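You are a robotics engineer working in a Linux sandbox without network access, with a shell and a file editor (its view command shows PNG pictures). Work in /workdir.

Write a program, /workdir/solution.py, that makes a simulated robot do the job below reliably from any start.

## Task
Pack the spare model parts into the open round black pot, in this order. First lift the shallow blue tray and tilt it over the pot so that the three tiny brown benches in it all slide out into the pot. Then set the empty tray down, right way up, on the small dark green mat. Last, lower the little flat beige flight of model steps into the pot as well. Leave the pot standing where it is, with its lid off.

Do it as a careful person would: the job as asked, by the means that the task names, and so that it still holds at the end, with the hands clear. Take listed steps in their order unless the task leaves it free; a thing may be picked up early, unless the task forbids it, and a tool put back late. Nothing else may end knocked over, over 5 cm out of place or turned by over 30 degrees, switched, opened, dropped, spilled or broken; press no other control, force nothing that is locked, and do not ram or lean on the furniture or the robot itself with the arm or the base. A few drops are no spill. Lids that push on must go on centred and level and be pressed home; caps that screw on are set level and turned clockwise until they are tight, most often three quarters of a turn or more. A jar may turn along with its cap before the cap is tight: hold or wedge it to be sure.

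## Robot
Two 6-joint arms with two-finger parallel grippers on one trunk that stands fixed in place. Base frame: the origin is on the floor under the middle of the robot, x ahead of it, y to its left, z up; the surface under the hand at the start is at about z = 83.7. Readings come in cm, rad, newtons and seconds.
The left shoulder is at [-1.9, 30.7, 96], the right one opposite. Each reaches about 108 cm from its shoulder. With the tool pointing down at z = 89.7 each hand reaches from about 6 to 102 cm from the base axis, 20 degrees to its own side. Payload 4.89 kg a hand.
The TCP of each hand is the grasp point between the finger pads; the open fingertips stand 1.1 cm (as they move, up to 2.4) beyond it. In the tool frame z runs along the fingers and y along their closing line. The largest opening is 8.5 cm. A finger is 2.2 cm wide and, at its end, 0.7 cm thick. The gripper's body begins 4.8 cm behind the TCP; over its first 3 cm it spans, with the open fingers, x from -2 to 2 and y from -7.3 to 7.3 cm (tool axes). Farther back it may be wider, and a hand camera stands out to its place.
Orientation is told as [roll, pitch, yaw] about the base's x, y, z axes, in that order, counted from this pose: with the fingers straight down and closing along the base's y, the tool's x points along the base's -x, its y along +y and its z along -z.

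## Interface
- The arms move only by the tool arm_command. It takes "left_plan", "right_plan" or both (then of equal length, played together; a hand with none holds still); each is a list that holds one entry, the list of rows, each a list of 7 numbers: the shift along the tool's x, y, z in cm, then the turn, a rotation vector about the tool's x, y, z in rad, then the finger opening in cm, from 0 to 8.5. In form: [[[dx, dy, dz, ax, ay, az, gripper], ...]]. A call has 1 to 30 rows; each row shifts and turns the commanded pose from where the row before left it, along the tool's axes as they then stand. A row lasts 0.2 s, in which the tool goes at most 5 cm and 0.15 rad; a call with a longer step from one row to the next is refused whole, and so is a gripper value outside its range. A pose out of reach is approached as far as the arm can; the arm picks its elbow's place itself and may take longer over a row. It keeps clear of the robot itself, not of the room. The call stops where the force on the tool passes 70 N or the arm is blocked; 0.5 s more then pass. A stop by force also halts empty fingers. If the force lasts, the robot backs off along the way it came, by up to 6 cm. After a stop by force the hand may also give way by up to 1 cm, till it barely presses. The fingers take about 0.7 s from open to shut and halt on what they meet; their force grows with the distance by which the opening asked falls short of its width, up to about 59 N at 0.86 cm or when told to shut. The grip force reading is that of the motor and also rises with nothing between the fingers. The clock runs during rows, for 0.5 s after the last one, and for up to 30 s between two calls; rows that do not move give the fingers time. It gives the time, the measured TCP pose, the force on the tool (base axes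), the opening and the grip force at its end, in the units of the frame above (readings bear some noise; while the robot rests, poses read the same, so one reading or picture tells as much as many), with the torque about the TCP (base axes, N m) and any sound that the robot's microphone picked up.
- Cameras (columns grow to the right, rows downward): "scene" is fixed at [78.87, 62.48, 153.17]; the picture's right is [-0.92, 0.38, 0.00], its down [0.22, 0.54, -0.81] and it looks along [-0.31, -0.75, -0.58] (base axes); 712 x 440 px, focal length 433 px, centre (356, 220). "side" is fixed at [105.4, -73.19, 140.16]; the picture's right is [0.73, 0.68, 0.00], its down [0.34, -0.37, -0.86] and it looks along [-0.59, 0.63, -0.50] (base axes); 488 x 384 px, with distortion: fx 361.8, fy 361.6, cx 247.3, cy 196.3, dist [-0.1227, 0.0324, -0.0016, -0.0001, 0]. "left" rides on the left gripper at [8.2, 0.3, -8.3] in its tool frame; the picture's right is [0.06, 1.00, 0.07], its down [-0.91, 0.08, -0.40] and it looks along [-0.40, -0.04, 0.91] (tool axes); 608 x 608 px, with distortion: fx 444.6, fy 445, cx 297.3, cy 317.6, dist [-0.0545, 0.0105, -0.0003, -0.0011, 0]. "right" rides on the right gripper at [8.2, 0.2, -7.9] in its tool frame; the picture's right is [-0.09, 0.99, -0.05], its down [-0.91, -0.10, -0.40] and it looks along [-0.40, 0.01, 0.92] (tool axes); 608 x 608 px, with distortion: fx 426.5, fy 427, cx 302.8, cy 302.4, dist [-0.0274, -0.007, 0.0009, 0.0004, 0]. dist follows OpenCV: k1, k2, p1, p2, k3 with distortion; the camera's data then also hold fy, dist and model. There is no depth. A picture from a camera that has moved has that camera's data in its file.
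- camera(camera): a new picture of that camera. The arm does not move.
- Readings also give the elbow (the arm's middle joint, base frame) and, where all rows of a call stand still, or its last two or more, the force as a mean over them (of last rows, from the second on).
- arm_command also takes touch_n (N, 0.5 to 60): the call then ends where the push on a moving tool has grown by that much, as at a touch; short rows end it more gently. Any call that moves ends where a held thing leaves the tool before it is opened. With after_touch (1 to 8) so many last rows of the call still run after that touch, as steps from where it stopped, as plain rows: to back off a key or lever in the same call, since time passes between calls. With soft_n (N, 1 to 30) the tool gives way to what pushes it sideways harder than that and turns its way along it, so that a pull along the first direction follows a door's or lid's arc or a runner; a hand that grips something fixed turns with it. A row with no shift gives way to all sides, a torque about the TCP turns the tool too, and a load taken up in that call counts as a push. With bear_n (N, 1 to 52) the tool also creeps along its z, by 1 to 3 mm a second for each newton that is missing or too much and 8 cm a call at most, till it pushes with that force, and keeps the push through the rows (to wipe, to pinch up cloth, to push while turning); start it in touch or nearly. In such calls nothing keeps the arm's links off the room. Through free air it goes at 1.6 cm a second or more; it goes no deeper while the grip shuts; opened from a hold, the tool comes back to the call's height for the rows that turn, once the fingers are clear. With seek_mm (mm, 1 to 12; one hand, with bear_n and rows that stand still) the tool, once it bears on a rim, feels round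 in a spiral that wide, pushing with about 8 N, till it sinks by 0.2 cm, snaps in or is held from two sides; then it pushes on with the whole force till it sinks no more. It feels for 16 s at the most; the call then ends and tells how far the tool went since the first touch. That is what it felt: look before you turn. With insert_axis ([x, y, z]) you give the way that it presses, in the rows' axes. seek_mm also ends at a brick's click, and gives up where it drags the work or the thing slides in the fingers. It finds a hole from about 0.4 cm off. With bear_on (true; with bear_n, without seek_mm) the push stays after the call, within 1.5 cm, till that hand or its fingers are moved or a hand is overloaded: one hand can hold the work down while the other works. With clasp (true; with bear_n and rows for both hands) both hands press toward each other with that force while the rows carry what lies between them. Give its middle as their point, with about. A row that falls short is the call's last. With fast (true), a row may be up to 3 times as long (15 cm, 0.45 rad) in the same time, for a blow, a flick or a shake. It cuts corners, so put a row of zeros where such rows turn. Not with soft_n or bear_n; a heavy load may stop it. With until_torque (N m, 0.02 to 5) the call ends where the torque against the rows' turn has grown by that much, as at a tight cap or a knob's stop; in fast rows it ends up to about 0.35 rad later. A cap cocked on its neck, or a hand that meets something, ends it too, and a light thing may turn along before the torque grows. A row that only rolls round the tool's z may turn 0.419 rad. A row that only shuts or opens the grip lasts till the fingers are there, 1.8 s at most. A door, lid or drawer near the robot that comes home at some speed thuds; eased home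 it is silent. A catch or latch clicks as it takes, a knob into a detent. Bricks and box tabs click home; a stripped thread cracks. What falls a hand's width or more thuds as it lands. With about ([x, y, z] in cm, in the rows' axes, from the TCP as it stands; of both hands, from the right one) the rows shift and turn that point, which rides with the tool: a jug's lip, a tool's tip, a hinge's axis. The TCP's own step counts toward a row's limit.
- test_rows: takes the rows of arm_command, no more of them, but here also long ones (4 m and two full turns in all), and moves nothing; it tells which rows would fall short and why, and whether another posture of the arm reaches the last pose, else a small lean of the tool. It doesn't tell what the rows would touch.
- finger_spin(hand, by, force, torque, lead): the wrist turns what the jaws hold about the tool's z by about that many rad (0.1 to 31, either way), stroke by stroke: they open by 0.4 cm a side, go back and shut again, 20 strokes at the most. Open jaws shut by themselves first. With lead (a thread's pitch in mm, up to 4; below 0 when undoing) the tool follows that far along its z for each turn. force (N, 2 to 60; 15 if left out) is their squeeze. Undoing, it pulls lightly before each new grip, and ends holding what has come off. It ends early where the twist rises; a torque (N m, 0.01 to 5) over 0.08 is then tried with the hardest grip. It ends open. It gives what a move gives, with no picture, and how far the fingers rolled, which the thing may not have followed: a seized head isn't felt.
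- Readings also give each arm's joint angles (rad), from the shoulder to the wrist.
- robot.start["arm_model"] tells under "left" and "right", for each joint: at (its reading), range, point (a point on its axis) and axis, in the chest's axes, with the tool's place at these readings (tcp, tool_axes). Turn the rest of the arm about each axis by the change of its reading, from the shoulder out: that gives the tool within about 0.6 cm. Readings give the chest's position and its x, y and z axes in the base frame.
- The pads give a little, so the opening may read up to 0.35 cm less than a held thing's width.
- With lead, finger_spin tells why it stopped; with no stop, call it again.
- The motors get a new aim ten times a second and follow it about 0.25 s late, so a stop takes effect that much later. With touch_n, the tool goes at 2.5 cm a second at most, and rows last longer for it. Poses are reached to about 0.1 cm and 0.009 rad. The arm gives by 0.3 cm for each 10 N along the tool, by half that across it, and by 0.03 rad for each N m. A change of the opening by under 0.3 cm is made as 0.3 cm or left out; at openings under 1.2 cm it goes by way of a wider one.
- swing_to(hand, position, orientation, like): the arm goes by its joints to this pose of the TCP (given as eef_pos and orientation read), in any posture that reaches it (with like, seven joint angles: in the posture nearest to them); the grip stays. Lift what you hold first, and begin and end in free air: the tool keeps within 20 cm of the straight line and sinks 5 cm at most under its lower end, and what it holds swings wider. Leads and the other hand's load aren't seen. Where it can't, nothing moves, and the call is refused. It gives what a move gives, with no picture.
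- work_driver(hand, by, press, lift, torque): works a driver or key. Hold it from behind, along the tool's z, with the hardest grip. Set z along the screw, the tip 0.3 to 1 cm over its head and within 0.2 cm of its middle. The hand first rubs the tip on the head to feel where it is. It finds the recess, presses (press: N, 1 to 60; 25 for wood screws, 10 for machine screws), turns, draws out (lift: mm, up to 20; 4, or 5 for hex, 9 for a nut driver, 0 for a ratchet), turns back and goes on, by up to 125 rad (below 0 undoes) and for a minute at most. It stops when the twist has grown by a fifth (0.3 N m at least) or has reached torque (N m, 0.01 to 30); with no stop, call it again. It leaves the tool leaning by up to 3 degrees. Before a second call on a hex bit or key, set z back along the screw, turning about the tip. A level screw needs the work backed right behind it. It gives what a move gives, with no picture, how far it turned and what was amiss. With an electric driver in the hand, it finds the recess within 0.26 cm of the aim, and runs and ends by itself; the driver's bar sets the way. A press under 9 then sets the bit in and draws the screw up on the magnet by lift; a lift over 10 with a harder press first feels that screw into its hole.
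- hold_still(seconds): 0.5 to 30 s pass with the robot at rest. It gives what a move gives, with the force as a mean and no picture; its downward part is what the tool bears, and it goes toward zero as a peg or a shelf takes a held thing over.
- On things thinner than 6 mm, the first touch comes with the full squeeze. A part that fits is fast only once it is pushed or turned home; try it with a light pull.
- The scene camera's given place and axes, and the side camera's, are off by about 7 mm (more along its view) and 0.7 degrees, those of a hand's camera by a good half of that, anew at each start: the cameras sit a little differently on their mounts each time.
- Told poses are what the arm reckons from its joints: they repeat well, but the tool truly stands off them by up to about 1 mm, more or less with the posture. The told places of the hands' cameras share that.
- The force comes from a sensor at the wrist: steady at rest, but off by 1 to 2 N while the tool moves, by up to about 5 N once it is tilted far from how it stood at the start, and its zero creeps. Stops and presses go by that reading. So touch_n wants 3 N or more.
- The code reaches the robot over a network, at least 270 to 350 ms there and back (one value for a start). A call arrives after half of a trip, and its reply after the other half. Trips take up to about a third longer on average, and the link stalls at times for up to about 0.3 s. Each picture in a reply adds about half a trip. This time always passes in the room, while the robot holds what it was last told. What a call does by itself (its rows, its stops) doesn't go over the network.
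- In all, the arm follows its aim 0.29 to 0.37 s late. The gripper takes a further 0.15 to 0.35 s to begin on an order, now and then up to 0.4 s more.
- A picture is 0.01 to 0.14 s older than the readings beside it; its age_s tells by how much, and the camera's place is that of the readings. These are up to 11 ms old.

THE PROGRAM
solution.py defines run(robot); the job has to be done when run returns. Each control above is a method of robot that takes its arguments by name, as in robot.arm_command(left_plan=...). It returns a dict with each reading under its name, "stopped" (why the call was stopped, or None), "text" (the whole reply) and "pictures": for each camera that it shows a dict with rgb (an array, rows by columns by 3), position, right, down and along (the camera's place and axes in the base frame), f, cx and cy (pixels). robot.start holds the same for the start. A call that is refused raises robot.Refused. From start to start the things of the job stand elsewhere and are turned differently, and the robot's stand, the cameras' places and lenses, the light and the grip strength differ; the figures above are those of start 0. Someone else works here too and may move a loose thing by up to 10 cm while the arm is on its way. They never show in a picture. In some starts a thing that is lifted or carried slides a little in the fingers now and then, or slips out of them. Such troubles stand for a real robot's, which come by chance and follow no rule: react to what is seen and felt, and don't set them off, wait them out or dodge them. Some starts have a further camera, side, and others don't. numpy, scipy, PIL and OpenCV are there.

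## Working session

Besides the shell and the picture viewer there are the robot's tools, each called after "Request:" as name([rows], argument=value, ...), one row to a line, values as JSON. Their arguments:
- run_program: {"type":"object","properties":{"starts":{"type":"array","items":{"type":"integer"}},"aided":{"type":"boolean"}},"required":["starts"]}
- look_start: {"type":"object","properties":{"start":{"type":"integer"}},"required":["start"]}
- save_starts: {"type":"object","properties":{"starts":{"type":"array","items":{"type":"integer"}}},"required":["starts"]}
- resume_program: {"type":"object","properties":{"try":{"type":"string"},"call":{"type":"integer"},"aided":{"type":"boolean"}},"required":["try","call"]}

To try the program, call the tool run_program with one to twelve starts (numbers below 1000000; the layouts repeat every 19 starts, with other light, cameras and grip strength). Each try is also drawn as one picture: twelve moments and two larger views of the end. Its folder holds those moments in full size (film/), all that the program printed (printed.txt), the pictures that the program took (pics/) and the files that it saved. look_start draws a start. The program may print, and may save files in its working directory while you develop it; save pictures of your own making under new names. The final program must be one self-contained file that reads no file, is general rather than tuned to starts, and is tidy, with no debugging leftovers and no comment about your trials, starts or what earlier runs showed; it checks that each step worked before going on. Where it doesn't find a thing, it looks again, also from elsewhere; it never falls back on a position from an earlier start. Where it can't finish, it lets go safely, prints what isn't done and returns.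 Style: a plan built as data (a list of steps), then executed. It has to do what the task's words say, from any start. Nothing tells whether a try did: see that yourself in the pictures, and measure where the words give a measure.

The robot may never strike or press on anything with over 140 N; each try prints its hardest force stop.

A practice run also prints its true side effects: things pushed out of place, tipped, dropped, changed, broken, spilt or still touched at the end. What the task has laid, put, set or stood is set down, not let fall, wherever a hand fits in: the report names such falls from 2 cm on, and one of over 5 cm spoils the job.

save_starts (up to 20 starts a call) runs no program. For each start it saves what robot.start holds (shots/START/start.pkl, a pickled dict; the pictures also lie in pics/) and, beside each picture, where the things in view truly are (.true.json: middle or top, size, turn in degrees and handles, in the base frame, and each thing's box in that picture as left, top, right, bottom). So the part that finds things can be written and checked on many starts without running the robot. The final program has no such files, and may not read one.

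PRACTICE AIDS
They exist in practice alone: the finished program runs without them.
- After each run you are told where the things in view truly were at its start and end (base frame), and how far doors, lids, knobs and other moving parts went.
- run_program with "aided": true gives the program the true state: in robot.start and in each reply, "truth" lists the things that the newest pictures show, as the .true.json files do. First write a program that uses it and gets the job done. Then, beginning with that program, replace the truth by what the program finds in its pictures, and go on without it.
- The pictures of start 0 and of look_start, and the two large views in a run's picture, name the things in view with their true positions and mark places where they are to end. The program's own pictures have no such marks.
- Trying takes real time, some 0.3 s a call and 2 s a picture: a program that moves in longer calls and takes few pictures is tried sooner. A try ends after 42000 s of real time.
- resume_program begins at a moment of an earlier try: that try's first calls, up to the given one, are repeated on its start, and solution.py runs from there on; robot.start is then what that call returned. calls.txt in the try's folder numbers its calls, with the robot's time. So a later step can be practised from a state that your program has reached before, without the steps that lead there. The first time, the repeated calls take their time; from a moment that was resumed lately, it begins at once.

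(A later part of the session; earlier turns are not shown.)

```bash
cd /workdir && cat src/c_things.py src/d_robot.py
```

```text
# -------------------------------------------------------------------------------------- things

def grey_gains(views):
    """Channel gains that take a camera's colour cast out, judged by the greyish parts of its pictures."""
    pixels = np.vstack([view.rgb[::4, ::4][view.free[::4, ::4] > 0] for view in views]).astype(np.float32)
    light, yellow, red = tints(pixels)
    grey = pixels[(np.abs(yellow) < 0.15) & (np.abs(red) < 0.12) & (light > 30) & (light < 235)]
    if len(grey) < 200:
        return np.ones(3, np.float32)
    return 1 / np.median(grey / grey.mean(1, keepdims=True), axis=0)


def ramp(value, zero, one):
    return np.clip((value - zero) / (one - zero), 0, 1)


def colour_maps(view, gains):
    """For each colour of interest, how much each pixel looks like it (0 to 1)."""
    rgb = cv2.GaussianBlur(view.rgb.astype(np.float32), (0, 0), 1.0) * gains
    light, yellow, red = tints(rgb)
    chroma = (rgb[..., 0] + rgb[..., 1]) / 2 - rgb[..., 2]
    wood = wood_mask(view)
    wood_light, wood_chroma, wood_yellow = 105, 100, 0.55
    if wood.sum() > 3000:
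        wood_light, wood_chroma, wood_yellow = (np.median(image[wood]) for image in (light, chroma, yellow))
    light = light / wood_light
    blue = ramp((rgb[..., 2] - rgb[..., 1]) / (rgb[..., 2] + rgb[..., 1] + 8), 0.06, 0.11) * ramp(yellow, -0.07, -0.12)
    green = ramp(red, -0.025, -0.06)
    maps = {
        "blue": blue * ramp(light, 0.2, 0.3),
        "black": ramp(chroma / wood_chroma, 0.42, 0.24) * ramp(light, 0.9, 0.6) * (1 - blue) * ramp(red, -0.1, -0.05),
        "green": green * ramp(yellow, -0.075, -0.035) * ramp(yellow, 0.4, 0.3) * ramp(light, 1.15, 0.8)
        * ramp(light, 0.17, 0.25),
        "beige": ramp(yellow, 0.015, 0.05) * ramp(yellow, 0.29, 0.21) * ramp(red, 0.0, 0.018) * ramp(red, 0.12, 0.085)
        * ramp(light, 0.45, 0.65),
        "brown": ramp(red, 0.05, 0.11) * ramp(light, 0.75, 0.55) * ramp(yellow - red, 0.2, 0.1),
        "wood": ramp(yellow / wood_yellow, 0.45, 0.65) * ramp(light, 0.28, 0.42) * ramp(red, -0.1, -0.06),
    }
    return {name: image.astype(np.float32) for name, image in maps.items()}


def revolved(*profile):
    return np.vstack([ring(radius, z, 48) for radius, z in profile])


def rounded_box(radius, aspect, *profile):
    """Outline of a box with rounded corners; the profile lists (inset, height)."""
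    a = np.radians(np.concatenate([np.linspace(q, q + 90, 6) for q in (0, 90, 180, 270)]))
    sx, sy = np.repeat([1, -1, -1, 1], 6), np.repeat([1, 1, -1, -1], 6)
    return np.vstack([np.stack([sx * (0.5 - radius) + (radius - inset) * np.cos(a),
                                sy * (0.5 - radius * aspect) + (radius - inset) * aspect * np.sin(a),
                                np.full(len(a), z)], 1) for inset, z in profile])


def extruded(*section):
    return np.array([(x, y, z) for x in (-0.5, 0.5) for y, z in section])


@dataclass(frozen=True, eq=False)
class Kind:
    """A colour, a convex shape within a unit box, and the rough size from which measuring starts."""
    name: str
    colour: str
    size: tuple
    shape: np.ndarray
    symmetry: int


TRAY = Kind("tray", "blue", (13.2, 9.1, 2.55),
            rounded_box(0.07, 1.45, (0.025, 0), (0.003, 0.15), (0, 0.95), (0.008, 1)), 180)
POT = Kind("pot", "black", (11.2, 11.2, 6.8),
           revolved((0.42, 0), (0.48, 0.17), (0.5, 0.4), (0.49, 0.6), (0.447, 1)), 0)
LID = Kind("lid", "black", (11.2, 11.2, 3.8), revolved((0.5, 0), (0.5, 0.45), (0.35, 0.85), (0.15, 1)), 0)
MAT = Kind("mat", "green", (23.3, 11.5, 0.4), corners((-0.5, 0.5), (-0.5, 0.5), (0.5, 1)), 180)
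STEPS = Kind("steps", "beige", (7.1, 4.05, 1.2),
             extruded((-0.5, 0), (-0.5, 1), (-0.2, 1), (0.5, 0.25), (0.5, 0)), 360)
STEPS_ON_BACK = Kind("steps", "beige", (7.1, 1.2, 4.05),
                     extruded((-0.5, 0), (-0.5, 1), (-0.25, 1), (0.5, 0.3), (0.5, 0)), 360)
POSTURES = {STEPS: (STEPS, STEPS_ON_BACK)}


@dataclass(frozen=True, eq=False)
class Thing:
    """`pose` is the middle of its underside. `support` is the share of its visible outline that the
    pictures bear out, `fill` the share of its inside that has its colour, `seen` how much is in view."""
    kind: Kind
    pose: Pose
    size: np.ndarray
    held: bool = False
    support: float = 0.0
    fill: float = 0.0
    seen: float = 0.0

    def points(self, unit=None):
        return self.pose.place((self.kind.shape if unit is None else unit) * self.size)

    def at(self, pose):
        return replace(self, pose=pose).points()

    def distance(self, points):
        """From points to the box, or for a round thing the cylinder, that holds it; below 0 inside."""
        beyond = np.abs(self.pose.inverse().place(points) - self.size[2] / 2 * UP)
        if not self.kind.symmetry:
            beyond[:, 0], beyond[:, 1] = np.hypot(beyond[:, 0], beyond[:, 1]), 0
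        beyond -= self.size / 2
        return np.linalg.norm(np.maximum(beyond, 0), axis=1) + np.minimum(beyond.max(1), 0)

    @property
    def middle(self):
        return self.pose.place([0, 0, self.size[2] / 2])

    @property
    def top(self):
        return self.pose.place([0, 0, self.size[2]])

    @property
    def score(self):
        return self.support * self.fill * min(1.0, self.seen / 0.4)

    @property
    def sure(self):
        return self.support > 0.5 and self.fill > 0.55 and self.seen > 0.25


def outline_edges(thing, view, reach, count=100):
    """Walk round the thing's outline and look sideways, `reach` cm far, for the edge of its colour.

    Gives the unit points walked that are in view, their normals, the edges' pixels and their strengths.
    """
    shape, pixels = thing.kind.shape, view.project(thing.points())
    order = cv2.convexHull(pixels.astype(np.float32), returnPoints=False)[:, 0]
    a, b = order, np.roll(order, -1)
    sides = pixels[b] - pixels[a]
    lengths = np.maximum(np.linalg.norm(sides, axis=1), 1e-6)
    ends = np.cumsum(lengths)
    walked = (np.arange(count) + 0.5) * ends[-1] / count
    side = np.searchsorted(ends, walked)
    share = 1 - (ends[side] - walked) / lengths[side]
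    unit = shape[a[side]] + share[:, None] * (shape[b[side]] - shape[a[side]])
    normals = (sides[:, ::-1] * [1, -1] / lengths[:, None])[side]
    start = view.project(thing.points(unit))

    guard = 3
    span = int(np.clip(reach * view.scale(thing.middle), 3, 80))
    offsets = np.arange(-span - guard, span + guard + 1)
    grid = start[:, None] + offsets[:, None] * normals[:, None]
    free = sample(view.free, grid, cv2.INTER_NEAREST)
    colour, wood = sample(view.maps[thing.kind.colour], grid), sample(view.maps["wood"], grid)
    inner, outer = np.s_[:, :-2 * guard], np.s_[:, 2 * guard:]
    slope = np.linalg.norm(np.gradient(sample(view.smooth, grid), axis=1), axis=2)[:, guard:-guard]
    colour_ends, wood_begins = colour[inner] * (1 - 0.8 * colour[outer]), (1 - wood[inner]) * wood[outer]
    response = slope * free[inner] * free[outer] * (colour_ends if thing.held else np.maximum(0.6 * colour_ends, 1.4 * wood_begins))
    offsets = offsets[guard:-guard]
    peak = (np.sqrt(response) * np.exp(-0.4 * (offsets / span) ** 2))[:, 1:-1].argmax(1) + 1
    before, at, after = (slope[np.arange(count), peak + i] for i in (-1, 0, 1))
    fine = np.clip((after - before) / np.maximum(2 * (2 * at - before - after), 1e-3), -1, 1)
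    edges = start + (offsets[peak] + fine)[:, None] * normals
    shown = view.sees(thing.points(unit)) & (free[:, span] > 0) & (free[:, span + 2 * guard] > 0)
    return unit[shown], normals[shown], edges[shown], response[np.arange(count), peak][shown]


EDGE_STRENGTH = 2.5
RESTING = (3, 3, 0, 0, 0, 20, 0, 0, 0)
UNMEASURED = (3, 3, 0, 0, 0, 20, 0.1, 0.1, 0.06)
PINCHED = {TRAY: (1, 0, 1, 0, 8, 0, 0, 0, 0), STEPS: (1, 0.05, 1, 1, 8, 1, 0, 0, 0)}


def judged(thing, views):
    """The thing with its support, fill and seen as these views give them."""
    hits, fills = [np.zeros(0)], [np.zeros(0)]
    core = thing.middle + 0.85 * (thing.points() - thing.middle)
    for view in views:
        unit, normals, edges, strength = outline_edges(thing, view, 0.25)
        miss = np.abs(np.sum((view.project(thing.points(unit)) - edges) * normals, 1))
        hits.append((strength > EDGE_STRENGTH) & (miss < 1.2 + 0.1 * view.scale(thing.middle)))
        fills.append(view.maps[thing.kind.colour][(view.silhouette(core) & view.free) > 0])
    hits, fills = np.concatenate(hits), np.concatenate(fills)
    return replace(thing, support=hits.sum() / max(len(hits), 1), fill=fills.sum() / max(len(fills), 1),
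                   seen=len(hits) / 100)


def fit(thing, views, freedom, frame=None, reaches=(1.4, 0.8, 0.4, 0.25)):
    """Move and size a thing until its outline lies on the edges in the views.

    `freedom` gives how far it may be expected to shift along and turn about the axes of `frame`
    (its own if left out), and by what share its length, width and height may differ.
    """
    first, frame = thing, frame or thing.pose
    freedom = np.array(freedom, float)
    if not thing.kind.symmetry:
        freedom[[5, 7]] = 0
    free = freedom > 0

    def varied(x):
        v = np.zeros(9)
        v[free] = x * freedom[free]
        if not first.kind.symmetry:
            v[7] = v[6]
        v[8] += (v[6] + v[7]) / 2
        change = Pose(v[:3], Rotation.from_rotvec(np.radians(v[3:6])).as_matrix())
        return replace(first, pose=frame @ change @ frame.inverse() @ first.pose, size=first.size * np.exp(v[6:]))

    def misses(x, found):
        moved, out = varied(x), [0.03 * x]
        for view, unit, normals, edges, weight in found:
            out.append(weight * np.sum((view.project(moved.points(unit)) - edges) * normals, 1))
        return np.concatenate(out)

    x = np.zeros(free.sum())
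    views = [view for view in views if view.sees(thing.points()).any() or view.sees(thing.middle[None])[0]]
    for reach in reaches:
        found = []
        for view in views:
            unit, normals, edges, strength = outline_edges(thing, view, reach)
            weight = np.sqrt(ramp(strength, 1.5, 10)) / min(view.scale(thing.middle), 25)
            found.append((view, unit, normals, edges, weight))
        x = least_squares(misses, x, args=(found,), loss="cauchy", f_scale=reach / 4, max_nfev=12).x
        thing = varied(x)
    return judged(thing, views)


class Chart:
    """A level plane as the views show it, cell by cell."""
    CELL = 0.35

    def __init__(self, centre, extent):
        x, y = (centre[i] + np.arange(-extent[i], extent[i], self.CELL) for i in range(2))
        self.points = np.stack(np.broadcast_arrays(x[:, None], y[None, :], centre[2]), -1)

    def of(self, colour, views):
        """The mean of a colour over the views, and where any of them sees the plane."""
        total, count = np.zeros((2, *self.points.shape[:2]), np.float32)
        for view in views:
            shown = view.sees(self.points)
            total += shown * sample(view.maps[colour], view.project(self.points))
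            count += shown
        return total / np.maximum(count, 1), count > 0


def candidates(kind, size, views, centre, extent, most):
    """Poses on the plane through `centre` at which a patch of the thing's colour and size stands out."""
    chart = Chart(centre + UP * size[2] / 2, extent)
    colour, _ = chart.of(kind.colour, views)
    cells = int((np.hypot(size[0], size[1]) / 2 + 3) / Chart.CELL)
    x, y = np.mgrid[-cells:cells + 1, -cells:cells + 1] * Chart.CELL
    yaws = np.arange(-90, 90, 7.5) if kind.symmetry else np.zeros(1)
    scores = []
    for yaw in yaws:
        c, s, _ = direction(yaw)
        if kind.symmetry:
            outside = np.maximum(np.abs(c * x + s * y) - size[0] / 2, np.abs(c * y - s * x) - size[1] / 2)
        else:
            outside = np.hypot(x, y) - size[0] / 2
        core, band = outside < -0.04 * size[1], (outside > 0.04 * size[0] + 0.1 * size[2]) & (outside < 2)
        scores.append(cv2.filter2D(colour, -1, (core / core.sum() - band / band.sum()).astype(np.float32)))
    score, best_yaw = np.max(scores, 0), yaws[np.argmax(scores, 0)]
    poses = []
    while len(poses) < most and score.max() > 0.25:
        cell = np.unravel_index(score.argmax(), score.shape)
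        poses.append(Pose(at_height(chart.points[cell], centre[2]), turn(UP, best_yaw[cell])))
        score[np.linalg.norm(chart.points - chart.points[cell], axis=2) < 0.7 * size[0]] = 0
    return poses


def search(kind, views, centre, extent, size=None, most=3):
    """Everything that passes for this kind round `centre`, best first; its size is measured unless given."""
    guess = np.array(kind.size if size is None else size, float)
    found = []
    for pose in candidates(kind, guess, views, centre, extent, most):
        ways = [pose @ Pose(np.zeros(3), turn(UP, yaw)) for yaw in {0, kind.symmetry // 2}]
        fits = [fit(Thing(kind, way, guess), views, UNMEASURED if size is None else RESTING) for way in ways]
        fits = [thing for thing in fits if thing.sure and np.all(np.abs(np.log(thing.size / guess)) < (0.22, 0.22, 0.4))]
        found += sorted(fits, key=lambda thing: -thing.score)[:1]
    return sorted(found, key=lambda thing: -thing.score)


# --------------------------------------------------------------------------------------- robot

class Setback(Exception):
    """A step did not go as it should; it may be tried again."""


class Slipped(Setback):
    """What the hand held is no longer in it."""


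class FellShort(Setback):
    """The arm could not follow a move to its end."""


class Arm:
    """Kinematics of one arm, to tell beforehand what it reaches and where its links will be."""

    def __init__(self, model, chest):
        self.used = [i for i, axis in enumerate(model["axis"]) if np.linalg.norm(axis) > 0.5]
        self.at, self.range, axes, points = (np.array(model[key], float)[self.used]
                                             for key in ("at", "range", "axis", "point"))
        self.axes = axes / np.linalg.norm(axes, axis=1, keepdims=True) @ chest.R.T
        self.points = chest.place(points)
        axes = Rotation.from_matrix(np.array(model["tool_axes"], float).T).as_matrix()
        self.tool = chest @ Pose(np.array(model["tcp"], float), axes)

    def outward(self, point):
        """The heading in which the arm stretches to reach a point."""
        return heading_of(point - self.points[0])

    def forward(self, q):
        p, R, points, axes = np.zeros(3), np.eye(3), [], []
        for axis, point, angle in zip(self.axes, self.points, q - self.at):
            points.append(p + R @ point)
            axes.append(R @ axis)
            R = R @ cv2.Rodrigues(axis * angle)[0]
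            p = points[-1] - R @ point
        return Pose(p, R) @ self.tool, np.array(points), np.array(axes)

    def solve(self, pose, q):
        """Joint angles near `q` that give the pose with room to spare, or None."""
        for _ in range(40):
            tool, points, axes = self.forward(q)
            error = np.concatenate([(pose.p - tool.p) / 30, Rotation.from_matrix(pose.R @ tool.R.T).as_rotvec()])
            if np.abs(error).max() < 1e-3:
                within = np.all(q > self.range[:, 0] + 0.08) and np.all(q < self.range[:, 1] - 0.08)
                return q if within and q[2] > 0.25 and abs(np.sin(q[4])) > 0.25 else None
            J = np.vstack([np.cross(axes, tool.p - points).T / 30, axes.T])
            step = np.linalg.solve(J.T @ J + 1e-3 * np.eye(6), J.T @ error)
            q = q + step * min(1.0, 0.35 / np.abs(step).max())
        return None

    def follow(self, poses, q):
        """Joint angles for each of the poses in turn, or None if one is out of reach."""
        path = []
        for pose in poses:
            q = self.solve(pose, q)
            if q is None:
                return None
            path.append(q)
        return path

    def limbs(self, q):
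        """Forearm, wrist, hand and camera as (end, end, radius)."""
        tool, points, _ = self.forward(q)
        wrist, back, palm, stem, lens = tool.place([[0, 0, -24], [0, 0, -26], [0, 0, -10], [-2, 0, -11], [8, 0, -10]])
        return [(points[2], points[3], 5.5), (points[3], points[4], 5.5), (points[4], wrist, 5.5),
                (back, palm, 4.5), (stem, lens, 3.2)]

    def spheres(self, q):
        limbs = self.limbs(q) + [(*self.forward(q)[0].place([[0, -4, -2], [0, 4, -2]]), 4.0)]
        return np.array([[*(a + t * (b - a)), r] for a, b, r in limbs for t in np.linspace(0, 1, 5)])

    def wrist_height(self, q):
        """The lowest point of the wrist, which hangs under the hand when that is level."""
        return self.forward(q)[1][3:5, 2].min() - 5.0


def between(a, b, count):
    turning = Rotation.from_matrix(a.R.T @ b.R).as_rotvec()
    return [Pose(a.p + t * (b.p - a.p), a.R @ Rotation.from_rotvec(t * turning).as_matrix())
            for t in np.arange(1, count + 1) / count]


def subdivided(start, poses, stride, twist):
    steps = []
    for a, b in zip([start, *poses], poses):
        distance, angle = a.apart(b)
        steps += between(a, b, max(1, int(np.ceil(max(distance / stride, angle / twist)))))
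    return steps


class Rig:
    """The robot's controls, in terms of poses and views."""

    def __init__(self, robot):
        self.robot = robot
        self.reading = robot.start
        chest = Pose(np.array(robot.start["chest position"], float), np.array(robot.start["chest axes"], float).T)
        self.arms = {hand: Arm(robot.start["arm_model"][hand], chest) for hand in HANDS}
        self.opening = {hand: WIDE_OPEN for hand in HANDS}
        self.corrections, self.gains = {}, {}
        pictures = robot.start.get("pictures", {})
        self.first_views = [self.view(hand, pictures[hand]) if hand in pictures else self.look(hand) for hand in HANDS]
        self.mounts = {view.name: self.pose(view.name).inverse() @ view.told for view in self.first_views}

    def pose(self, hand):
        axes = Rotation.from_euler("xyz", self.reading[hand + "_orientation"]).as_matrix() @ tool_axes(0)
        return Pose(np.array(self.reading[hand + "_eef_pos"], float), axes)

    def joints(self, hand):
        return np.array(self.reading[hand + "_joint angles"], float)[self.arms[hand].used]

    def gap(self, hand):
        return float(self.reading[hand + "_finger_gap"])

    def look(self, hand):
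        return self.view(hand, self.robot.camera(camera=hand)["pictures"][hand])

    def view(self, name, picture):
        view = View(name, picture)
        for hand in HANDS:
            for part in hand_parts(self.gap(hand)):
                view.hide(self.pose(hand).place(part), 22 if hand == name else 8)
        ball = np.vstack([ring(np.sqrt(1 - z * z), z, 10) for z in (-0.95, -0.6, 0, 0.6, 0.95)])
        for a, b, radius in self.arms[OTHER[name]].limbs(self.joints(OTHER[name])):
            view.hide(np.vstack([a + radius * ball, b + radius * ball]), 4)
        return self.develop(view) if self.corrections else view

    def develop(self, view):
        view.pose = view.told @ self.corrections[view.name]
        view.maps = colour_maps(view, self.gains[view.name])
        return view

    def look_pose(self, hand, target, distance, heading, slant):
        """The pose from which the camera sees `target` clear of the fingers, `slant` off the vertical."""
        mount = self.mounts[hand]
        axes = tool_axes(heading, slant + 7 - np.degrees(np.arcsin(-mount.R[0, 2])))
        sight = np.sin(np.radians(slant)) * direction(heading) - np.cos(np.radians(slant)) * UP
        return Pose(target - distance * sight - axes @ mount.p, axes)

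    def route(self, hand, goal, height):
        """Up to `height`, across and down again, turning the way round that the wrist allows."""
        start, outward = self.pose(hand), self.arms[hand].outward
        first, last = (outward(pose.p) + wrap(tool_heading(pose) - outward(pose.p)) for pose in (start, goal))
        up, over = (pose.at_height(max(pose.p[2], height)) for pose in (start, goal))
        turned = Pose(over.p, turn(UP, first - last) @ over.R)
        across = [Pose(pose.p, turn(UP, (last - first) * (i + 1) / 4) @ pose.R)
                  for i, pose in enumerate(between(up, turned, 4))]
        return [up, *across, goal]

    def reaches(self, hand, poses):
        """The joint angles along the poses from where the hand is, or None."""
        return self.arms[hand].follow(poses, self.joints(hand))

    def allows(self, hand, poses):
        """Whether the robot, which keeps clear of itself, would follow the poses as it stands now."""
        try:
            return "fall short" not in self.robot.test_rows(**{hand + "_plan": [self.rows(hand, poses)]})["text"]
        except self.robot.Refused:
            return False

    def clearance(self, hand, path):
        """How near an arm comes to the other one on a path of joint angles."""
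        other = self.arms[OTHER[hand]].spheres(self.joints(OTHER[hand]))
        own = np.vstack([self.arms[hand].spheres(q) for q in path])
        return float((np.linalg.norm(own[:, None, :3] - other[:, :3], axis=2) - own[:, 3:] - other[:, 3]).min())

    def command(self, rows, **options):
        try:
            self.reading = self.robot.arm_command(**{hand + "_plan": [plan] for hand, plan in rows.items()}, **options)
        except self.robot.Refused as refusal:
            raise Setback(f"a move was refused: {refusal}") from None
        stopped = self.reading["stopped"] or ""
        if "left the tool" in stopped:
            raise Slipped("it slipped out of the fingers")
        return stopped

    def rows(self, hand, steps):
        changes = [a.inverse() @ b for a, b in zip([self.pose(hand), *steps], steps)]
        return [[*map(float, c.p), *map(float, Rotation.from_matrix(c.R).as_rotvec()), self.opening[hand]]
                for c in changes]

    def move(self, hand, poses, stride=3.5, twist=7.5, opening=None, touch=None):
        """Go through the poses, `stride` cm and `twist` degrees a row. True if a touch of `touch` N ended it."""
        if opening is not None:
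            self.opening[hand] = float(np.clip(opening, 0, WIDE_OPEN))
        rows = self.rows(hand, subdivided(self.pose(hand), poses, stride, twist))
        for i in range(0, len(rows), 30):
            stopped = self.command({hand: rows[i:i + 30]}, **({"touch_n": touch} if touch else {}))
            if stopped and touch and "blocked" not in stopped:
                return True
            if stopped:
                raise Setback(stopped)
        if not self.pose(hand).near(poses[-1], 1.0, 3.5):
            raise FellShort(f"the {hand} hand fell short of its goal")
        return False

    def move_both(self, goals):
        count = max(len(subdivided(self.pose(hand), [goal], 3.5, 7.5)) for hand, goal in goals.items())
        rows = {hand: self.rows(hand, between(self.pose(hand), goal, count)) for hand, goal in goals.items()}
        for i in range(0, count, 30):
            stopped = self.command({hand: plan[i:i + 30] for hand, plan in rows.items()})
            if stopped:
                raise Setback(stopped)

    def grip(self, hand, opening, rows=2):
        """Set the fingers with the hand at rest; gives the gap that they end at."""
        self.opening[hand] = float(np.clip(opening, 0, WIDE_OPEN))
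        self.command({hand: [[0.0] * 6 + [self.opening[hand]]] * rows})
        return self.gap(hand)
```

```bash
cd /workdir && cat src/e_scene.py
```

```text
# --------------------------------------------------------------------------------------- scene

NEEDED = (TRAY, POT, MAT, STEPS)
TRAVEL_HEIGHT = 17.0

# A sweep aims both cameras so far ahead and to the side, from such a distance and from several sides.
SWEEPS = ((66, 21, 40), (58, 42, 46), (50, 20, 46))
SWEEP_SIDES = ((0, 10), (65, 28), (0, 40), (-65, 28))

# Ways of looking at a point: distance, heading (toward the other hand's side), slant off the vertical.
FROM_NEAR = ((25, 0, 16), (28, 40, 25), (36, 40, 40))
FROM_NEAR_MAT = ((30, 0, 14), (32, 30, 24), (38, 40, 40))
FROM_ABOVE = ((40, 30, 14), (42, 60, 24), (46, 70, 42))
FROM_ASIDE = ((44, 70, 40), (50, 70, 45), (50, 40, 50), (60, 70, 55))
FROM_BEHIND = ((42, -10, 35), (50, 20, 45))


class Scene:
    """What the robot has seen of the table and the things on it, and how it moves about to see more."""

    def __init__(self, rig):
        self.rig = rig
        self.things = {}
        self.table = min(rig.pose(hand).p[2] for hand in HANDS) - 36
        self.measured = False

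    def resting(self, but=None):
        return [thing for kind, thing in self.things.items() if kind is not but and not thing.held]

    def room(self, points, but):
        """How near the points come to the other things on the table."""
        return min((thing.distance(points).min() for thing in self.resting(but)), default=np.inf)

    def rest(self, hand):
        """Take an empty hand out of the way, back beside its own shoulder."""
        rig = self.rig
        goal = Pose(at_height(rig.arms[hand].points[0] + [34, 0, 0], self.table + 36), tool_axes(0))
        rig.move(hand, rig.route(hand, goal, self.table + TRAVEL_HEIGHT))

    def make_way(self, hand, path):
        if self.rig.clearance(hand, path) < 1.5:
            self.rest(OTHER[hand])

    def travel(self, hand, goal, height=TRAVEL_HEIGHT, **how):
        rig = self.rig
        poses = rig.route(hand, goal, self.table + height)
        path = rig.reaches(hand, poses)
        if path is None:
            raise Setback(f"the {hand} hand cannot get there")
        self.make_way(hand, path)
        rig.move(hand, poses, **how)

    def aim(self, hand, target, ways):
        """Point a hand's camera at the target in the first of the ways that is open to it, if any is."""
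        rig = self.rig
        for distance, heading, slant in ways:
            goal = rig.look_pose(hand, target, distance, -SIDE[hand] * heading, slant)
            if rig.pose(hand).near(goal, 2.0, 5.0):
                return
            poses = rig.route(hand, goal, self.table + TRAVEL_HEIGHT)
            path = rig.reaches(hand, poses)
            clear = path and rig.clearance(hand, path) > min(2.0, rig.clearance(hand, path[:1]) - 0.5)
            if clear and rig.allows(hand, poses):
                rig.move(hand, poses, opening=WIDE_OPEN)
                return

    def look_at(self, hand, target, ways):
        self.aim(hand, target, ways)
        return self.rig.look(hand)

    def sweep(self, hands, ahead, aside, distance):
        rig, views = self.rig, []
        targets = {hand: np.array([ahead, SIDE[hand] * aside, self.table]) for hand in hands}
        if len(hands) == 1 or self.measured:
            for hand, target in targets.items():
                views += [self.look_at(hand, target, [(distance, *side)]) for side in SWEEP_SIDES]
                self.rest(hand)
            return views
        for side in SWEEP_SIDES:
            goals = {hand: rig.look_pose(hand, target, distance, *side) for hand, target in targets.items()}
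            rig.move_both({hand: goal if rig.reaches(hand, [goal]) else rig.pose(hand) for hand, goal in goals.items()})
            views += [rig.look(hand) for hand in hands]
        return views

    def measure(self, views):
        """Calibrate the cameras and find the table's height from these views."""
        rig, pairs = self.rig, match_views(views)
        rig.corrections = calibrate(pairs)
        rig.gains = {hand: grey_gains([view for view in views if view.name == hand]) for hand in HANDS}
        for view in views:
            rig.develop(view)
        table = table_height(pairs)
        if table is not None:
            self.table, self.measured = table, True

    def matches(self, kind, views, centre, extent):
        """What the views show that could be this thing, in any of the postures that it can lie in."""
        known = self.things.get(kind)
        found = []
        for posture in POSTURES.get(kind, (kind,)):
            found += search(posture, views, centre, extent, known.size if known and known.kind is posture else None)
        return sorted(found, key=lambda thing: -thing.score)

    def survey(self, hands):
        """Look the table over with the free hands until all that is needed has been found."""
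        views = [] if self.measured else list(self.rig.first_views)
        missing, best = [kind for kind in (*NEEDED, LID) if kind not in self.things], {}
        for sweep in SWEEPS:
            views += self.sweep(hands, *sweep)
            if not self.measured:
                self.measure(views)
            if self.measured:
                found = {kind: self.matches(kind, views, np.array([66, 0, self.table]), (40, 72)) for kind in missing}
                best = {kind: things[0] for kind, things in found.items() if things}
                if all(kind is LID or kind in best and best[kind].score > 0.55 for kind in missing):
                    break
        self.things.update(best)
        lost = [kind.name for kind in NEEDED if kind not in self.things]
        if lost:
            raise Setback("not found: " + ", ".join(lost))

    def unhidden(self, kind, views):
        """The views without what stands in front of a thing."""
        thing = self.things[kind]
        others = [other for other in self.things.values() if other is not thing and other.kind is not MAT]

        def depth(view, of):
            return np.linalg.norm(of.middle - view.pose.p)

        return [view.without([other for other in others if kind is MAT or depth(view, other) < depth(view, thing)])
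                for view in views]

    def update(self, kind, views):
        """Bring a resting thing's place up to date from the views. False if they do not show it."""
        old = self.things[kind]
        views = self.unhidden(kind, views)
        best = fit(old, views, RESTING)
        if not best.sure or best.support < 0.75:
            centre = at_height(old.pose.p, self.table)
            best = max([best, *self.matches(kind, views, centre, (22, 22))], key=lambda thing: thing.sure * thing.score)
        if best.sure:
            self.things[kind] = best
        return best.sure

    def find(self, kind, hand, views):
        """Where a resting thing is now; if the views do not show it, `hand` looks again from elsewhere."""
        looks = iter((FROM_ABOVE, FROM_ASIDE, FROM_BEHIND))
        while not self.update(kind, views):
            ways = next(looks, None)
            if ways is None:
                del self.things[kind]
                raise Setback(f"the {kind.name} is no longer to be seen there")
            views = [*views, self.look_at(hand, self.things[kind].middle, ways)]
        return self.things[kind]
```

```bash
cd /workdir && cat src/f_job.py
```

```text
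# ------------------------------------------------------------------------------------ handling

TRAY_FLOOR, TRAY_WALL = 0.4, 0.3
POT_FLOOR, POT_MOUTH, POT_RIM = 0.45, 0.417, 0.43
PINCH_OPENING = 2.0
STEPS_PLAY = 1.4
DEEPEST_IN_POT = 1.5
TILTS, HALFWAY = np.arange(0, 128, 7.5), 10
PADS = Pose(np.array([0.0, 0.0, 1.5]), np.eye(3))


def pinches(tray, hand):
    """Tool poses with the fingers astride the tray's end wall and a corner of them on its floor.

    The hand leans forward, so that rolling the wrist can later turn the tray past the upright.
    """
    heading = wrap(tray.pose.yaw + 90 + 30 * SIDE[hand], 180) - 30 * SIDE[hand]
    for lean, along in itertools.product((46, 41, 35, 25), (-0.8, 1.0)):
        corner = turn(UP, heading) @ [along, SIDE[hand] * (tray.size[0] - TRAY_WALL) / 2, TRAY_FLOOR]
        axes = tool_axes(heading, lean)
        yield Pose(tray.pose.p + corner - axes @ [PAD_HALF_WIDTH, 0, tip_reach(PINCH_OPENING)], axes)


def straddles(steps, outward):
    """Upright tool poses with a finger on the table at each long side of the steps, near their far end."""
    nearest = outward + wrap(steps.pose.yaw - outward, 180)
    for heading in (nearest, nearest + 180):
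        tips = steps.pose.p + (steps.size[0] / 2 - 1.15) * direction(heading)
        yield Pose(tips + tip_reach(steps.size[1] + STEPS_PLAY) * UP, tool_axes(heading))


def pouring(tray, grip, pot, heading, tilt):
    """The tool pose that tips the tray toward its far corner, which stays low over the pot's middle."""
    tool = grip.inverse()
    away = np.array([-np.sign(tool.p[0]), np.sign(tool.R[1, 2]), 0])
    lip = away * (tray.size / 2 - 0.4) + tray.size[2] * UP
    downhill = away * direction(np.interp(tilt, (70, 105), (28, 52)))
    tipped = turn(np.cross(UP, downhill), tilt)
    swing = turn(UP, heading - heading_of(tipped @ tool.R[:, 2]))
    pose = Pose(pot.top - swing @ (downhill + tipped @ lip), swing @ tipped)
    rim = pot.points(ring(POT_RIM, 1))
    height = 6.0
    while height > 0 and replace(tray, pose=pose.raised(height - 0.1)).distance(rim).min() > 1.2:
        height -= 0.1
    return pose.raised(height) @ tool


def lowered(body, pot, heading, lean):
    """The tool pose that centres the fingers and what they hold in the pot, its free end on the floor."""
    axes = tool_axes(heading, lean)
    outline = np.vstack([body, *finger_ends(np.ptp(body[:, 1]) + 0.4)]) @ axes.T
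    centre, _ = cv2.minEnclosingCircle(outline[:, :2].astype(np.float32))
    return Pose(pot.pose.p + POT_FLOOR * UP - at_height(centre, outline[:, 2].min()), axes)


def lowering(body, pot, heading):
    """The fingers are too short for the pot, so they lean until the free end reaches its floor.

    Gives that pose, and a flatter one to go on to as far as the rim allows.
    """
    leans = (lean for lean in range(12, 33) if lowered(body, pot, heading, lean).p[2] > pot.top[2] - DEEPEST_IN_POT)
    lean = next(leans, 33)
    return lowered(body, pot, heading, lean), lowered(body, pot, heading, lean - 12)


def benches_in(tray, view):
    """Whether the view shows anything brown on the tray's floor."""
    x, y = np.mgrid[-0.45:0.45:60j, -0.43:0.43:40j]
    floor = tray.points(np.stack([x, y, np.full_like(x, 0.3)], -1))
    brown = view.sees(floor) & (sample(view.maps["brown"], view.project(floor)) > 0.4)
    return bool(brown.mean() > 0.005)


def lies_on(thing, mat):
    local = mat.pose.inverse().place(thing.points())
    return bool(np.all(np.abs(local[:, :2]) < mat.size[:2] / 2 + 0.4))


class Job:
    """The steps of the job. Each one checks its own outcome and raises Setback if that is not as it should be."""

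    def __init__(self, robot):
        self.rig = Rig(robot)
        self.scene = Scene(self.rig)
        self.things = self.scene.things
        self.hand = self.load = self.grip = self.free_place = self.pot_poured_at = None
        self.attempt = 0
        self.poured = self.tray_on_mat = self.steps_in_pot = self.inspected = False

    # ---- what the hand holds

    def take(self, hand, kind):
        self.hand, self.load = hand, kind
        self.grip = self.rig.pose(hand).inverse() @ self.things[kind].pose

    def held(self):
        """The load where the hand now has it."""
        self.things[self.load] = replace(self.things[self.load], pose=self.rig.pose(self.hand) @ self.grip, held=True)
        return self.things[self.load]

    def release(self, z):
        """Note that the load has left the hand and lies under it at this height."""
        thing = self.held()
        self.things[self.load] = replace(thing, pose=Pose(at_height(thing.middle, z), turn(UP, thing.pose.yaw)), held=False)
        self.load = None

    def feel_load(self):
        if self.rig.gap(self.hand) < self.rig.opening[self.hand] + (0.1 if self.load is TRAY else 0.3):
            raise Slipped("the fingers have closed on nothing")

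    def check_load(self, *others):
        """See how the load sits in the fingers; gives the holding hand's picture and the others."""
        self.feel_load()
        views = [self.rig.look(self.hand), *others]
        tool = self.rig.pose(self.hand)
        thing = fit(self.held(), self.scene.unhidden(self.load, views), PINCHED[self.load], tool @ PADS)
        if thing.sure:
            self.grip = tool.inverse() @ thing.pose
            self.held()
        return views

    def watch(self, target, ways=FROM_ASIDE):
        return self.scene.look_at(OTHER[self.hand], target, ways)

    def watch_pot(self):
        return self.watch(self.things[POT].top + 2 * UP)

    def carry_height(self, *axes):
        """The height of the TCP over the table at which the load, turned in any of these ways, clears the pot."""
        body = self.things[self.load].at(self.grip)
        pot_height = self.things[POT].size[2] if POT in self.things else 1.2 * POT.size[2]
        return pot_height + 3.0 - min((body @ R[2]).min() for R in axes)

    def carry(self, goal):
        """Bring the load straight over the goal; gives the pose there."""
        height = self.carry_height(self.rig.pose(self.hand).R, goal.R)
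        over = goal.at_height(self.scene.table + height)
        self.scene.travel(self.hand, over, height, stride=2.2, twist=5.0)
        self.feel_load()
        return over

    def set_down(self, place):
        """Lower the load to this pose until it touches, let go of it and draw back."""
        rig, hand = self.rig, self.hand
        goal = place @ self.grip.inverse()
        rig.move(hand, [goal.at_height(rig.pose(hand).p[2]), goal.raised(2.5)], stride=1.5)
        touched = rig.move(hand, [goal.raised(-1.0)], stride=0.2, touch=3.5)
        self.feel_load()
        if not touched or rig.pose(hand).p[2] > goal.p[2] + 0.9:
            raise Setback(f"the {self.load.name} did not come to rest where it should")
        self.release(place.p[2])
        rig.grip(hand, rig.gap(hand) + 1.35)
        here = rig.pose(hand)
        back = here.shifted(-6 * direction(tool_heading(here))).at_height(self.scene.table + TRAVEL_HEIGHT)
        rig.move(hand, [here.raised(4.5), back], stride=1.5)

    def put_aside(self):
        """Set the load down on the bare table, where the tray first stood."""
        tool = self.grip.inverse()
        level = turn(UP, -tool_heading(tool))
        place = Pose(self.free_place, level)
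        self.carry(place @ tool)
        self.set_down(place)

    # ---- reaching for things

    def choose(self, hand, kind, grasps, opening):
        """The first grasp within reach that leaves room to the other things, else the one that leaves most."""
        rig, points = self.rig, hand_points(opening)
        reached = [pose for pose in grasps
                   if rig.reaches(hand, rig.route(hand, pose, self.scene.table + TRAVEL_HEIGHT))]
        return max(reached, key=lambda pose: min(self.scene.room(pose.place(points), kind), 0.4), default=None)

    def approach(self, hand, kind, grasps, opening, hover):
        """Hover over a grasp until the thing is still seen under it, then feel down to it. Gives the grasp."""
        rig, scene = self.rig, self.scene
        thing = scene.find(kind, hand, [scene.look_at(hand, self.things[kind].middle, FROM_NEAR)])
        for _ in range(4):
            grasp = self.choose(hand, kind, grasps(thing), opening(thing))
            if grasp is None:
                raise Setback(f"the {kind.name} is out of the {hand} hand's reach")
            if not rig.pose(hand).near(grasp.raised(hover), 0.6, 4.0):
                scene.travel(hand, grasp.raised(hover), 13.0, opening=opening(thing), stride=2.5)
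                thing = scene.find(kind, hand, [rig.look(each) for each in HANDS])
                continue
            rig.move(hand, [grasp.raised(hover - 0.5), grasp.raised(-0.8)], stride=0.25, touch=3.5)
            if abs(rig.pose(hand).p[2] - grasp.p[2]) > 0.65:
                raise Setback(f"the fingers did not come down beside the {kind.name} as they should")
            return grasp
        raise Setback(f"the {kind.name} does not stay put")

    # ---- the tray

    def pour_paths(self, hand, grip, first=0):
        """The ways of pouring within the arm's reach, from TILTS[first] on, as (way there, poses, joint angles).

        Where the wrist would come near the table, the tray is held higher by that much.
        """
        rig, arm, table = self.rig, self.rig.arms[hand], self.scene.table
        tray, pot = self.things[TRAY], self.things[POT]
        headings = [arm.outward(pot.middle) + SIDE[hand] * offset for offset in (12, 0, 24, -12, 36, -24)]
        if first:
            headings = [heading_of(rig.pose(hand).R[:, 2])]
        for heading in headings:
            poses = [pouring(tray, grip, pot, heading, tilt) for tilt in TILTS[first:]]
            lead = [] if first else rig.route(hand, poses[0], table + 12)[:-1]
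            joints = rig.reaches(hand, lead + poses)
            if joints:
                lifts = [max(0.0, table + 1.8 - arm.wrist_height(q)) for q in joints[len(lead):]]
                if max(lifts[:-1]) < 3.0:
                    yield lead, [pose.raised(lift) for pose, lift in zip(poses, lifts)], joints

    def tray_hand(self):
        """The hand on the side away from the pot, unless only the other one can do the pouring."""
        tray = self.things[TRAY]
        for hand in sorted(HANDS, key=lambda hand: SIDE[hand] * (self.things[POT].middle[1] - tray.middle[1])):
            grasp = self.choose(hand, TRAY, pinches(tray, hand), PINCH_OPENING)
            if grasp and (self.poured or any(self.pour_paths(hand, grasp.inverse() @ tray.pose))):
                return hand
        raise Setback("neither arm can bring the tray over the pot")

    def lift_tray(self):
        rig = self.rig
        hand = self.hand = self.tray_hand()
        self.scene.update(TRAY, [self.watch(self.things[TRAY].top + 3 * UP)])
        self.approach(hand, TRAY, lambda tray: pinches(tray, hand), lambda tray: PINCH_OPENING, 3.5)
        if self.free_place is None:
            self.free_place = self.things[TRAY].pose.p
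        rig.move(hand, [rig.pose(hand).raised(0.15)])
        if not 0.12 < rig.grip(hand, 0) < 0.8:
            raise Setback("the fingers did not close on the tray's wall")
        self.take(hand, TRAY)
        self.tray_on_mat = False
        here = rig.pose(hand)
        rig.move(hand, [here.at_height(self.scene.table + self.carry_height(here.R))], stride=1.5)
        self.check_load(rig.look(OTHER[hand]))
        self.check_bite()

    def check_bite(self):
        """Put the tray down for a new grip if the fingers have little of its wall left between them."""
        corner = self.grip.inverse().place([PAD_HALF_WIDTH, 0, tip_reach(TRAY_WALL)])
        if self.things[TRAY].size[2] - corner[2] < 0.9:
            self.put_aside()
            raise Setback("the tray had slid too far in the fingers")

    def pour_path(self, first):
        for lead, poses, joints in self.pour_paths(self.hand, self.grip, first):
            self.scene.make_way(self.hand, joints)
            spare = [] if first else [poses[-1] @ poses[-2].inverse() @ poses[-1]]
            if self.rig.allows(self.hand, lead + poses + spare):
                return poses
        if not first:
            self.put_aside()
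        raise Setback("the arm cannot pour from here")

    def aim_pour(self, first):
        """Look at the pot and the tray until the tray, tipped by TILTS[first], is over the pot. Gives the way on."""
        rig, hand = self.rig, self.hand
        for _ in range(4):
            self.scene.find(POT, OTHER[hand], self.check_load(self.watch_pot())[1:])
            poses, here = self.pour_path(first), rig.pose(hand)
            if here.over(poses[0]):
                return poses
            if first:
                rig.move(hand, [here.raised(4), poses[0].raised(4)], stride=1.5, twist=4.0)
            else:
                self.carry(poses[0])
        raise Setback("the pot does not stay put")

    def level_tray(self):
        """Tip the tray back until it is level, with its low corner staying over the same spot."""
        here, tray, pot = self.rig.pose(self.hand), self.held(), self.pot_poured_at
        if tray.pose.tilt > 25:
            tilts = [tray.pose.tilt, *TILTS[TILTS < tray.pose.tilt - 4][::-1]]
            poses = [pouring(tray, self.grip, pot, heading_of(here.R[:, 2]), tilt) for tilt in tilts]
            poses = [pose.shifted(here.p - poses[0].p + UP) for pose in poses[1:]]
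            self.rig.move(self.hand, poses, stride=2.5, twist=7.0)

    def pour(self):
        rig, hand = self.rig, self.hand
        for first, last in ((0, HALFWAY), (HALFWAY, len(TILTS))):
            poses = self.aim_pour(first)
            self.pot_poured_at = self.things[POT]
            rig.move(hand, poses[:last - first + 1], stride=1.5, twist=3.5)
        if self.attempt > 1:
            rig.move(hand, [poses[-1].raised(1.5), poses[-1]] * 4)
        rig.grip(hand, 0, rows=3)
        self.level_tray()
        views = self.check_load(self.watch(self.held().middle, FROM_ABOVE))
        if benches_in(self.held(), views[1]):
            raise Setback("a bench is still in the tray")
        self.poured = True

    def place_on_mat(self):
        mat, tool = self.things[MAT], self.grip.inverse()
        heading = wrap(mat.pose.yaw + 90 + 30 * SIDE[self.hand], 180) - 30 * SIDE[self.hand]
        return Pose(at_height(mat.middle, self.scene.table + MAT.size[2]), turn(UP, heading - tool_heading(tool)))

    def set_tray_on_mat(self):
        hand = self.hand
        self.check_bite()
        self.carry((self.place_on_mat() @ self.grip.inverse()).shifted(-7 * direction(0)))
        self.scene.find(MAT, OTHER[hand], self.check_load(self.watch(self.things[MAT].top + 3 * UP)))
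        self.set_down(self.place_on_mat())
        self.check_tray(hand, [self.rig.look(OTHER[hand])])

    def check_tray(self, hand, views):
        views = [self.scene.look_at(hand, self.things[TRAY].middle, FROM_NEAR_MAT), *views]
        tray = self.scene.find(TRAY, hand, views)
        self.poured = not any(benches_in(tray, view) for view in views)
        self.tray_on_mat = self.poured and lies_on(tray, self.things[MAT])
        if not self.tray_on_mat:
            raise Setback("the tray does not lie empty on the mat")

    # ---- the steps

    def into_pot(self, hand, grip):
        """The poses for lowering the steps into the pot, at the first heading within reach; or None."""
        rig, pot = self.rig, self.things[POT]
        for offset in (8, -10, 25):
            poses = lowering(self.things[STEPS].at(grip), pot, rig.arms[hand].outward(pot.middle) + SIDE[hand] * offset)
            if rig.reaches(hand, rig.route(hand, poses[0], self.scene.table + TRAVEL_HEIGHT)):
                return poses
        return None

    def steps_hand(self):
        """The nearest hand that reaches both the steps and the pot, else the nearest that reaches the steps."""
        steps, arms = self.things[STEPS], self.rig.arms
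        grasps = {hand: self.choose(hand, STEPS, straddles(steps, arms[hand].outward(steps.middle)), WIDE_OPEN)
                  for hand in sorted(HANDS, key=lambda hand: flat_distance(arms[hand].points[0], steps.middle))}
        hands = [hand for hand, grasp in grasps.items() if grasp]
        if not hands:
            raise Setback("the steps are out of reach")
        return next((hand for hand in hands if self.into_pot(hand, grasps[hand].inverse() @ steps.pose)), hands[0])

    def lift_steps(self):
        rig, scene = self.rig, self.scene
        hand = self.hand = self.steps_hand()
        self.approach(hand, STEPS, lambda steps: straddles(steps, rig.arms[hand].outward(steps.middle)),
                      lambda steps: steps.size[1] + STEPS_PLAY, self.things[STEPS].size[2] + 1.2)
        before = self.things[STEPS]
        if not scene.update(STEPS, [rig.look(hand)]) or flat_distance(before.middle, self.things[STEPS].middle) > 0.8:
            raise Setback("the steps are no longer between the fingers")
        self.things[STEPS], width = before, before.size[1]
        rig.move(hand, [rig.pose(hand).raised(tip_reach(width) - tip_reach(width + STEPS_PLAY))])
        if abs(rig.grip(hand, width - 0.8) - width) > 0.45:
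            raise Setback("the fingers did not close on the steps")
        self.take(hand, STEPS)
        here = rig.pose(hand)
        rig.move(hand, [here.raised(3.0)], stride=1.0)
        self.check_load()

    def aim_steps(self):
        """Look at the pot and the steps until these hang over its middle. Gives the poses for lowering them."""
        rig, hand = self.rig, self.hand
        for _ in range(4):
            self.scene.find(POT, OTHER[hand], self.check_load(self.watch_pot()))
            poses = self.into_pot(hand, self.grip)
            if poses is None:
                self.put_aside()
                raise Setback("the pot is out of this arm's reach")
            if rig.pose(hand).over(poses[0]):
                return poses
            self.carry(poses[0])
        raise Setback("the pot does not stay put")

    def lower_steps(self):
        rig, hand = self.rig, self.hand
        if self.attempt == 1:
            self.carry(Pose(self.free_place, tool_axes(rig.arms[hand].outward(self.free_place))))
        steep, flat = self.aim_steps()
        clear = steep.raised(self.things[POT].size[2] + 0.8)
        rig.move(hand, [clear], stride=1.0, twist=4.0)
        rig.move(hand, [steep.raised(-0.8)], stride=0.35, touch=5.0)
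        self.feel_load()
        short = rig.pose(hand).p[2] - steep.p[2]
        if short > (1.8 if self.attempt < 3 else 2.8):
            rig.move(hand, [clear], stride=1.0)
            raise Setback("the steps met something above the pot's floor")
        with suppress(FellShort):
            rig.move(hand, [flat.raised(short + 0.1)], twist=1.0, touch=4.0)
        self.release(self.scene.table + POT_FLOOR)
        self.steps_in_pot = True
        rig.grip(hand, rig.gap(hand) + 0.45, rows=4)
        here = rig.pose(hand)
        rig.move(hand, [here.raised(5.0)], stride=0.6)
        rig.move(hand, [here.at_height(self.scene.table + TRAVEL_HEIGHT)], stride=2.0)

    # ---- beginning, end and setbacks

    def survey(self):
        self.scene.survey([hand for hand in HANDS if not (self.load and hand == self.hand)])

    def inspect(self):
        scene, hand = self.scene, self.hand
        scene.rest(hand)
        scene.look_at(OTHER[hand], self.things[POT].middle, FROM_NEAR_MAT)
        scene.rest(OTHER[hand])
        self.inspected = True

    def recover(self, setback):
        """Get into a state from which the plan can go on."""
        rig, hand = self.rig, self.hand
        if self.load and isinstance(setback, Slipped):
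            self.release(self.scene.table)
        if self.load is TRAY:
            self.level_tray()
        if hand:
            here = rig.pose(hand)
            if not self.load:
                rig.grip(hand, max(rig.gap(hand) + 0.5, PINCH_OPENING))
            rig.move(hand, [here.at_height(max(here.p[2], self.scene.table + 14))], stride=1.5)

    def give_up(self):
        if self.load:
            self.put_aside()
        for hand in HANDS:
            self.scene.rest(hand)


# ---------------------------------------------------------------------------------------- plan

@dataclass(frozen=True)
class Step:
    name: str
    act: object
    done: object
    attempts: int


PLAN = [
    Step("find the things", Job.survey, lambda job: all(kind in job.things for kind in NEEDED), 4),
    Step("lift the tray", Job.lift_tray, lambda job: job.load is TRAY or job.tray_on_mat, 7),
    Step("pour the benches into the pot", Job.pour, lambda job: job.poured, 5),
    Step("set the tray on the mat", Job.set_tray_on_mat, lambda job: job.tray_on_mat, 5),
    Step("lift the steps", Job.lift_steps, lambda job: job.load is STEPS or job.steps_in_pot, 7),
    Step("lower the steps into the pot", Job.lower_steps, lambda job: job.steps_in_pot, 6),
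    Step("check the result and draw back", Job.inspect, lambda job: job.inspected, 3),
]


def execute(plan, job):
    """Keep doing the first step that is not done, so that a lost grip leads back to taking hold again."""
    attempts = dict.fromkeys(plan, 0)
    while step := next((step for step in plan if not step.done(job)), None):
        if attempts[step] == step.attempts:
            return False
        attempts[step] += 1
        job.attempt = attempts[step]
        try:
            step.act(job)
        except Setback as setback:
            print(f"{step.name}: {setback}")
            with suppress(Setback):
                job.recover(setback)
    return True


def run(robot):
    job = Job(robot)
    if execute(PLAN, job):
        print("done")
        return
    undone = [step.name for step in PLAN if not step.done(job)]
    with suppress(Setback):
        job.give_up()
    print("not done: " + "; ".join(undone))
```

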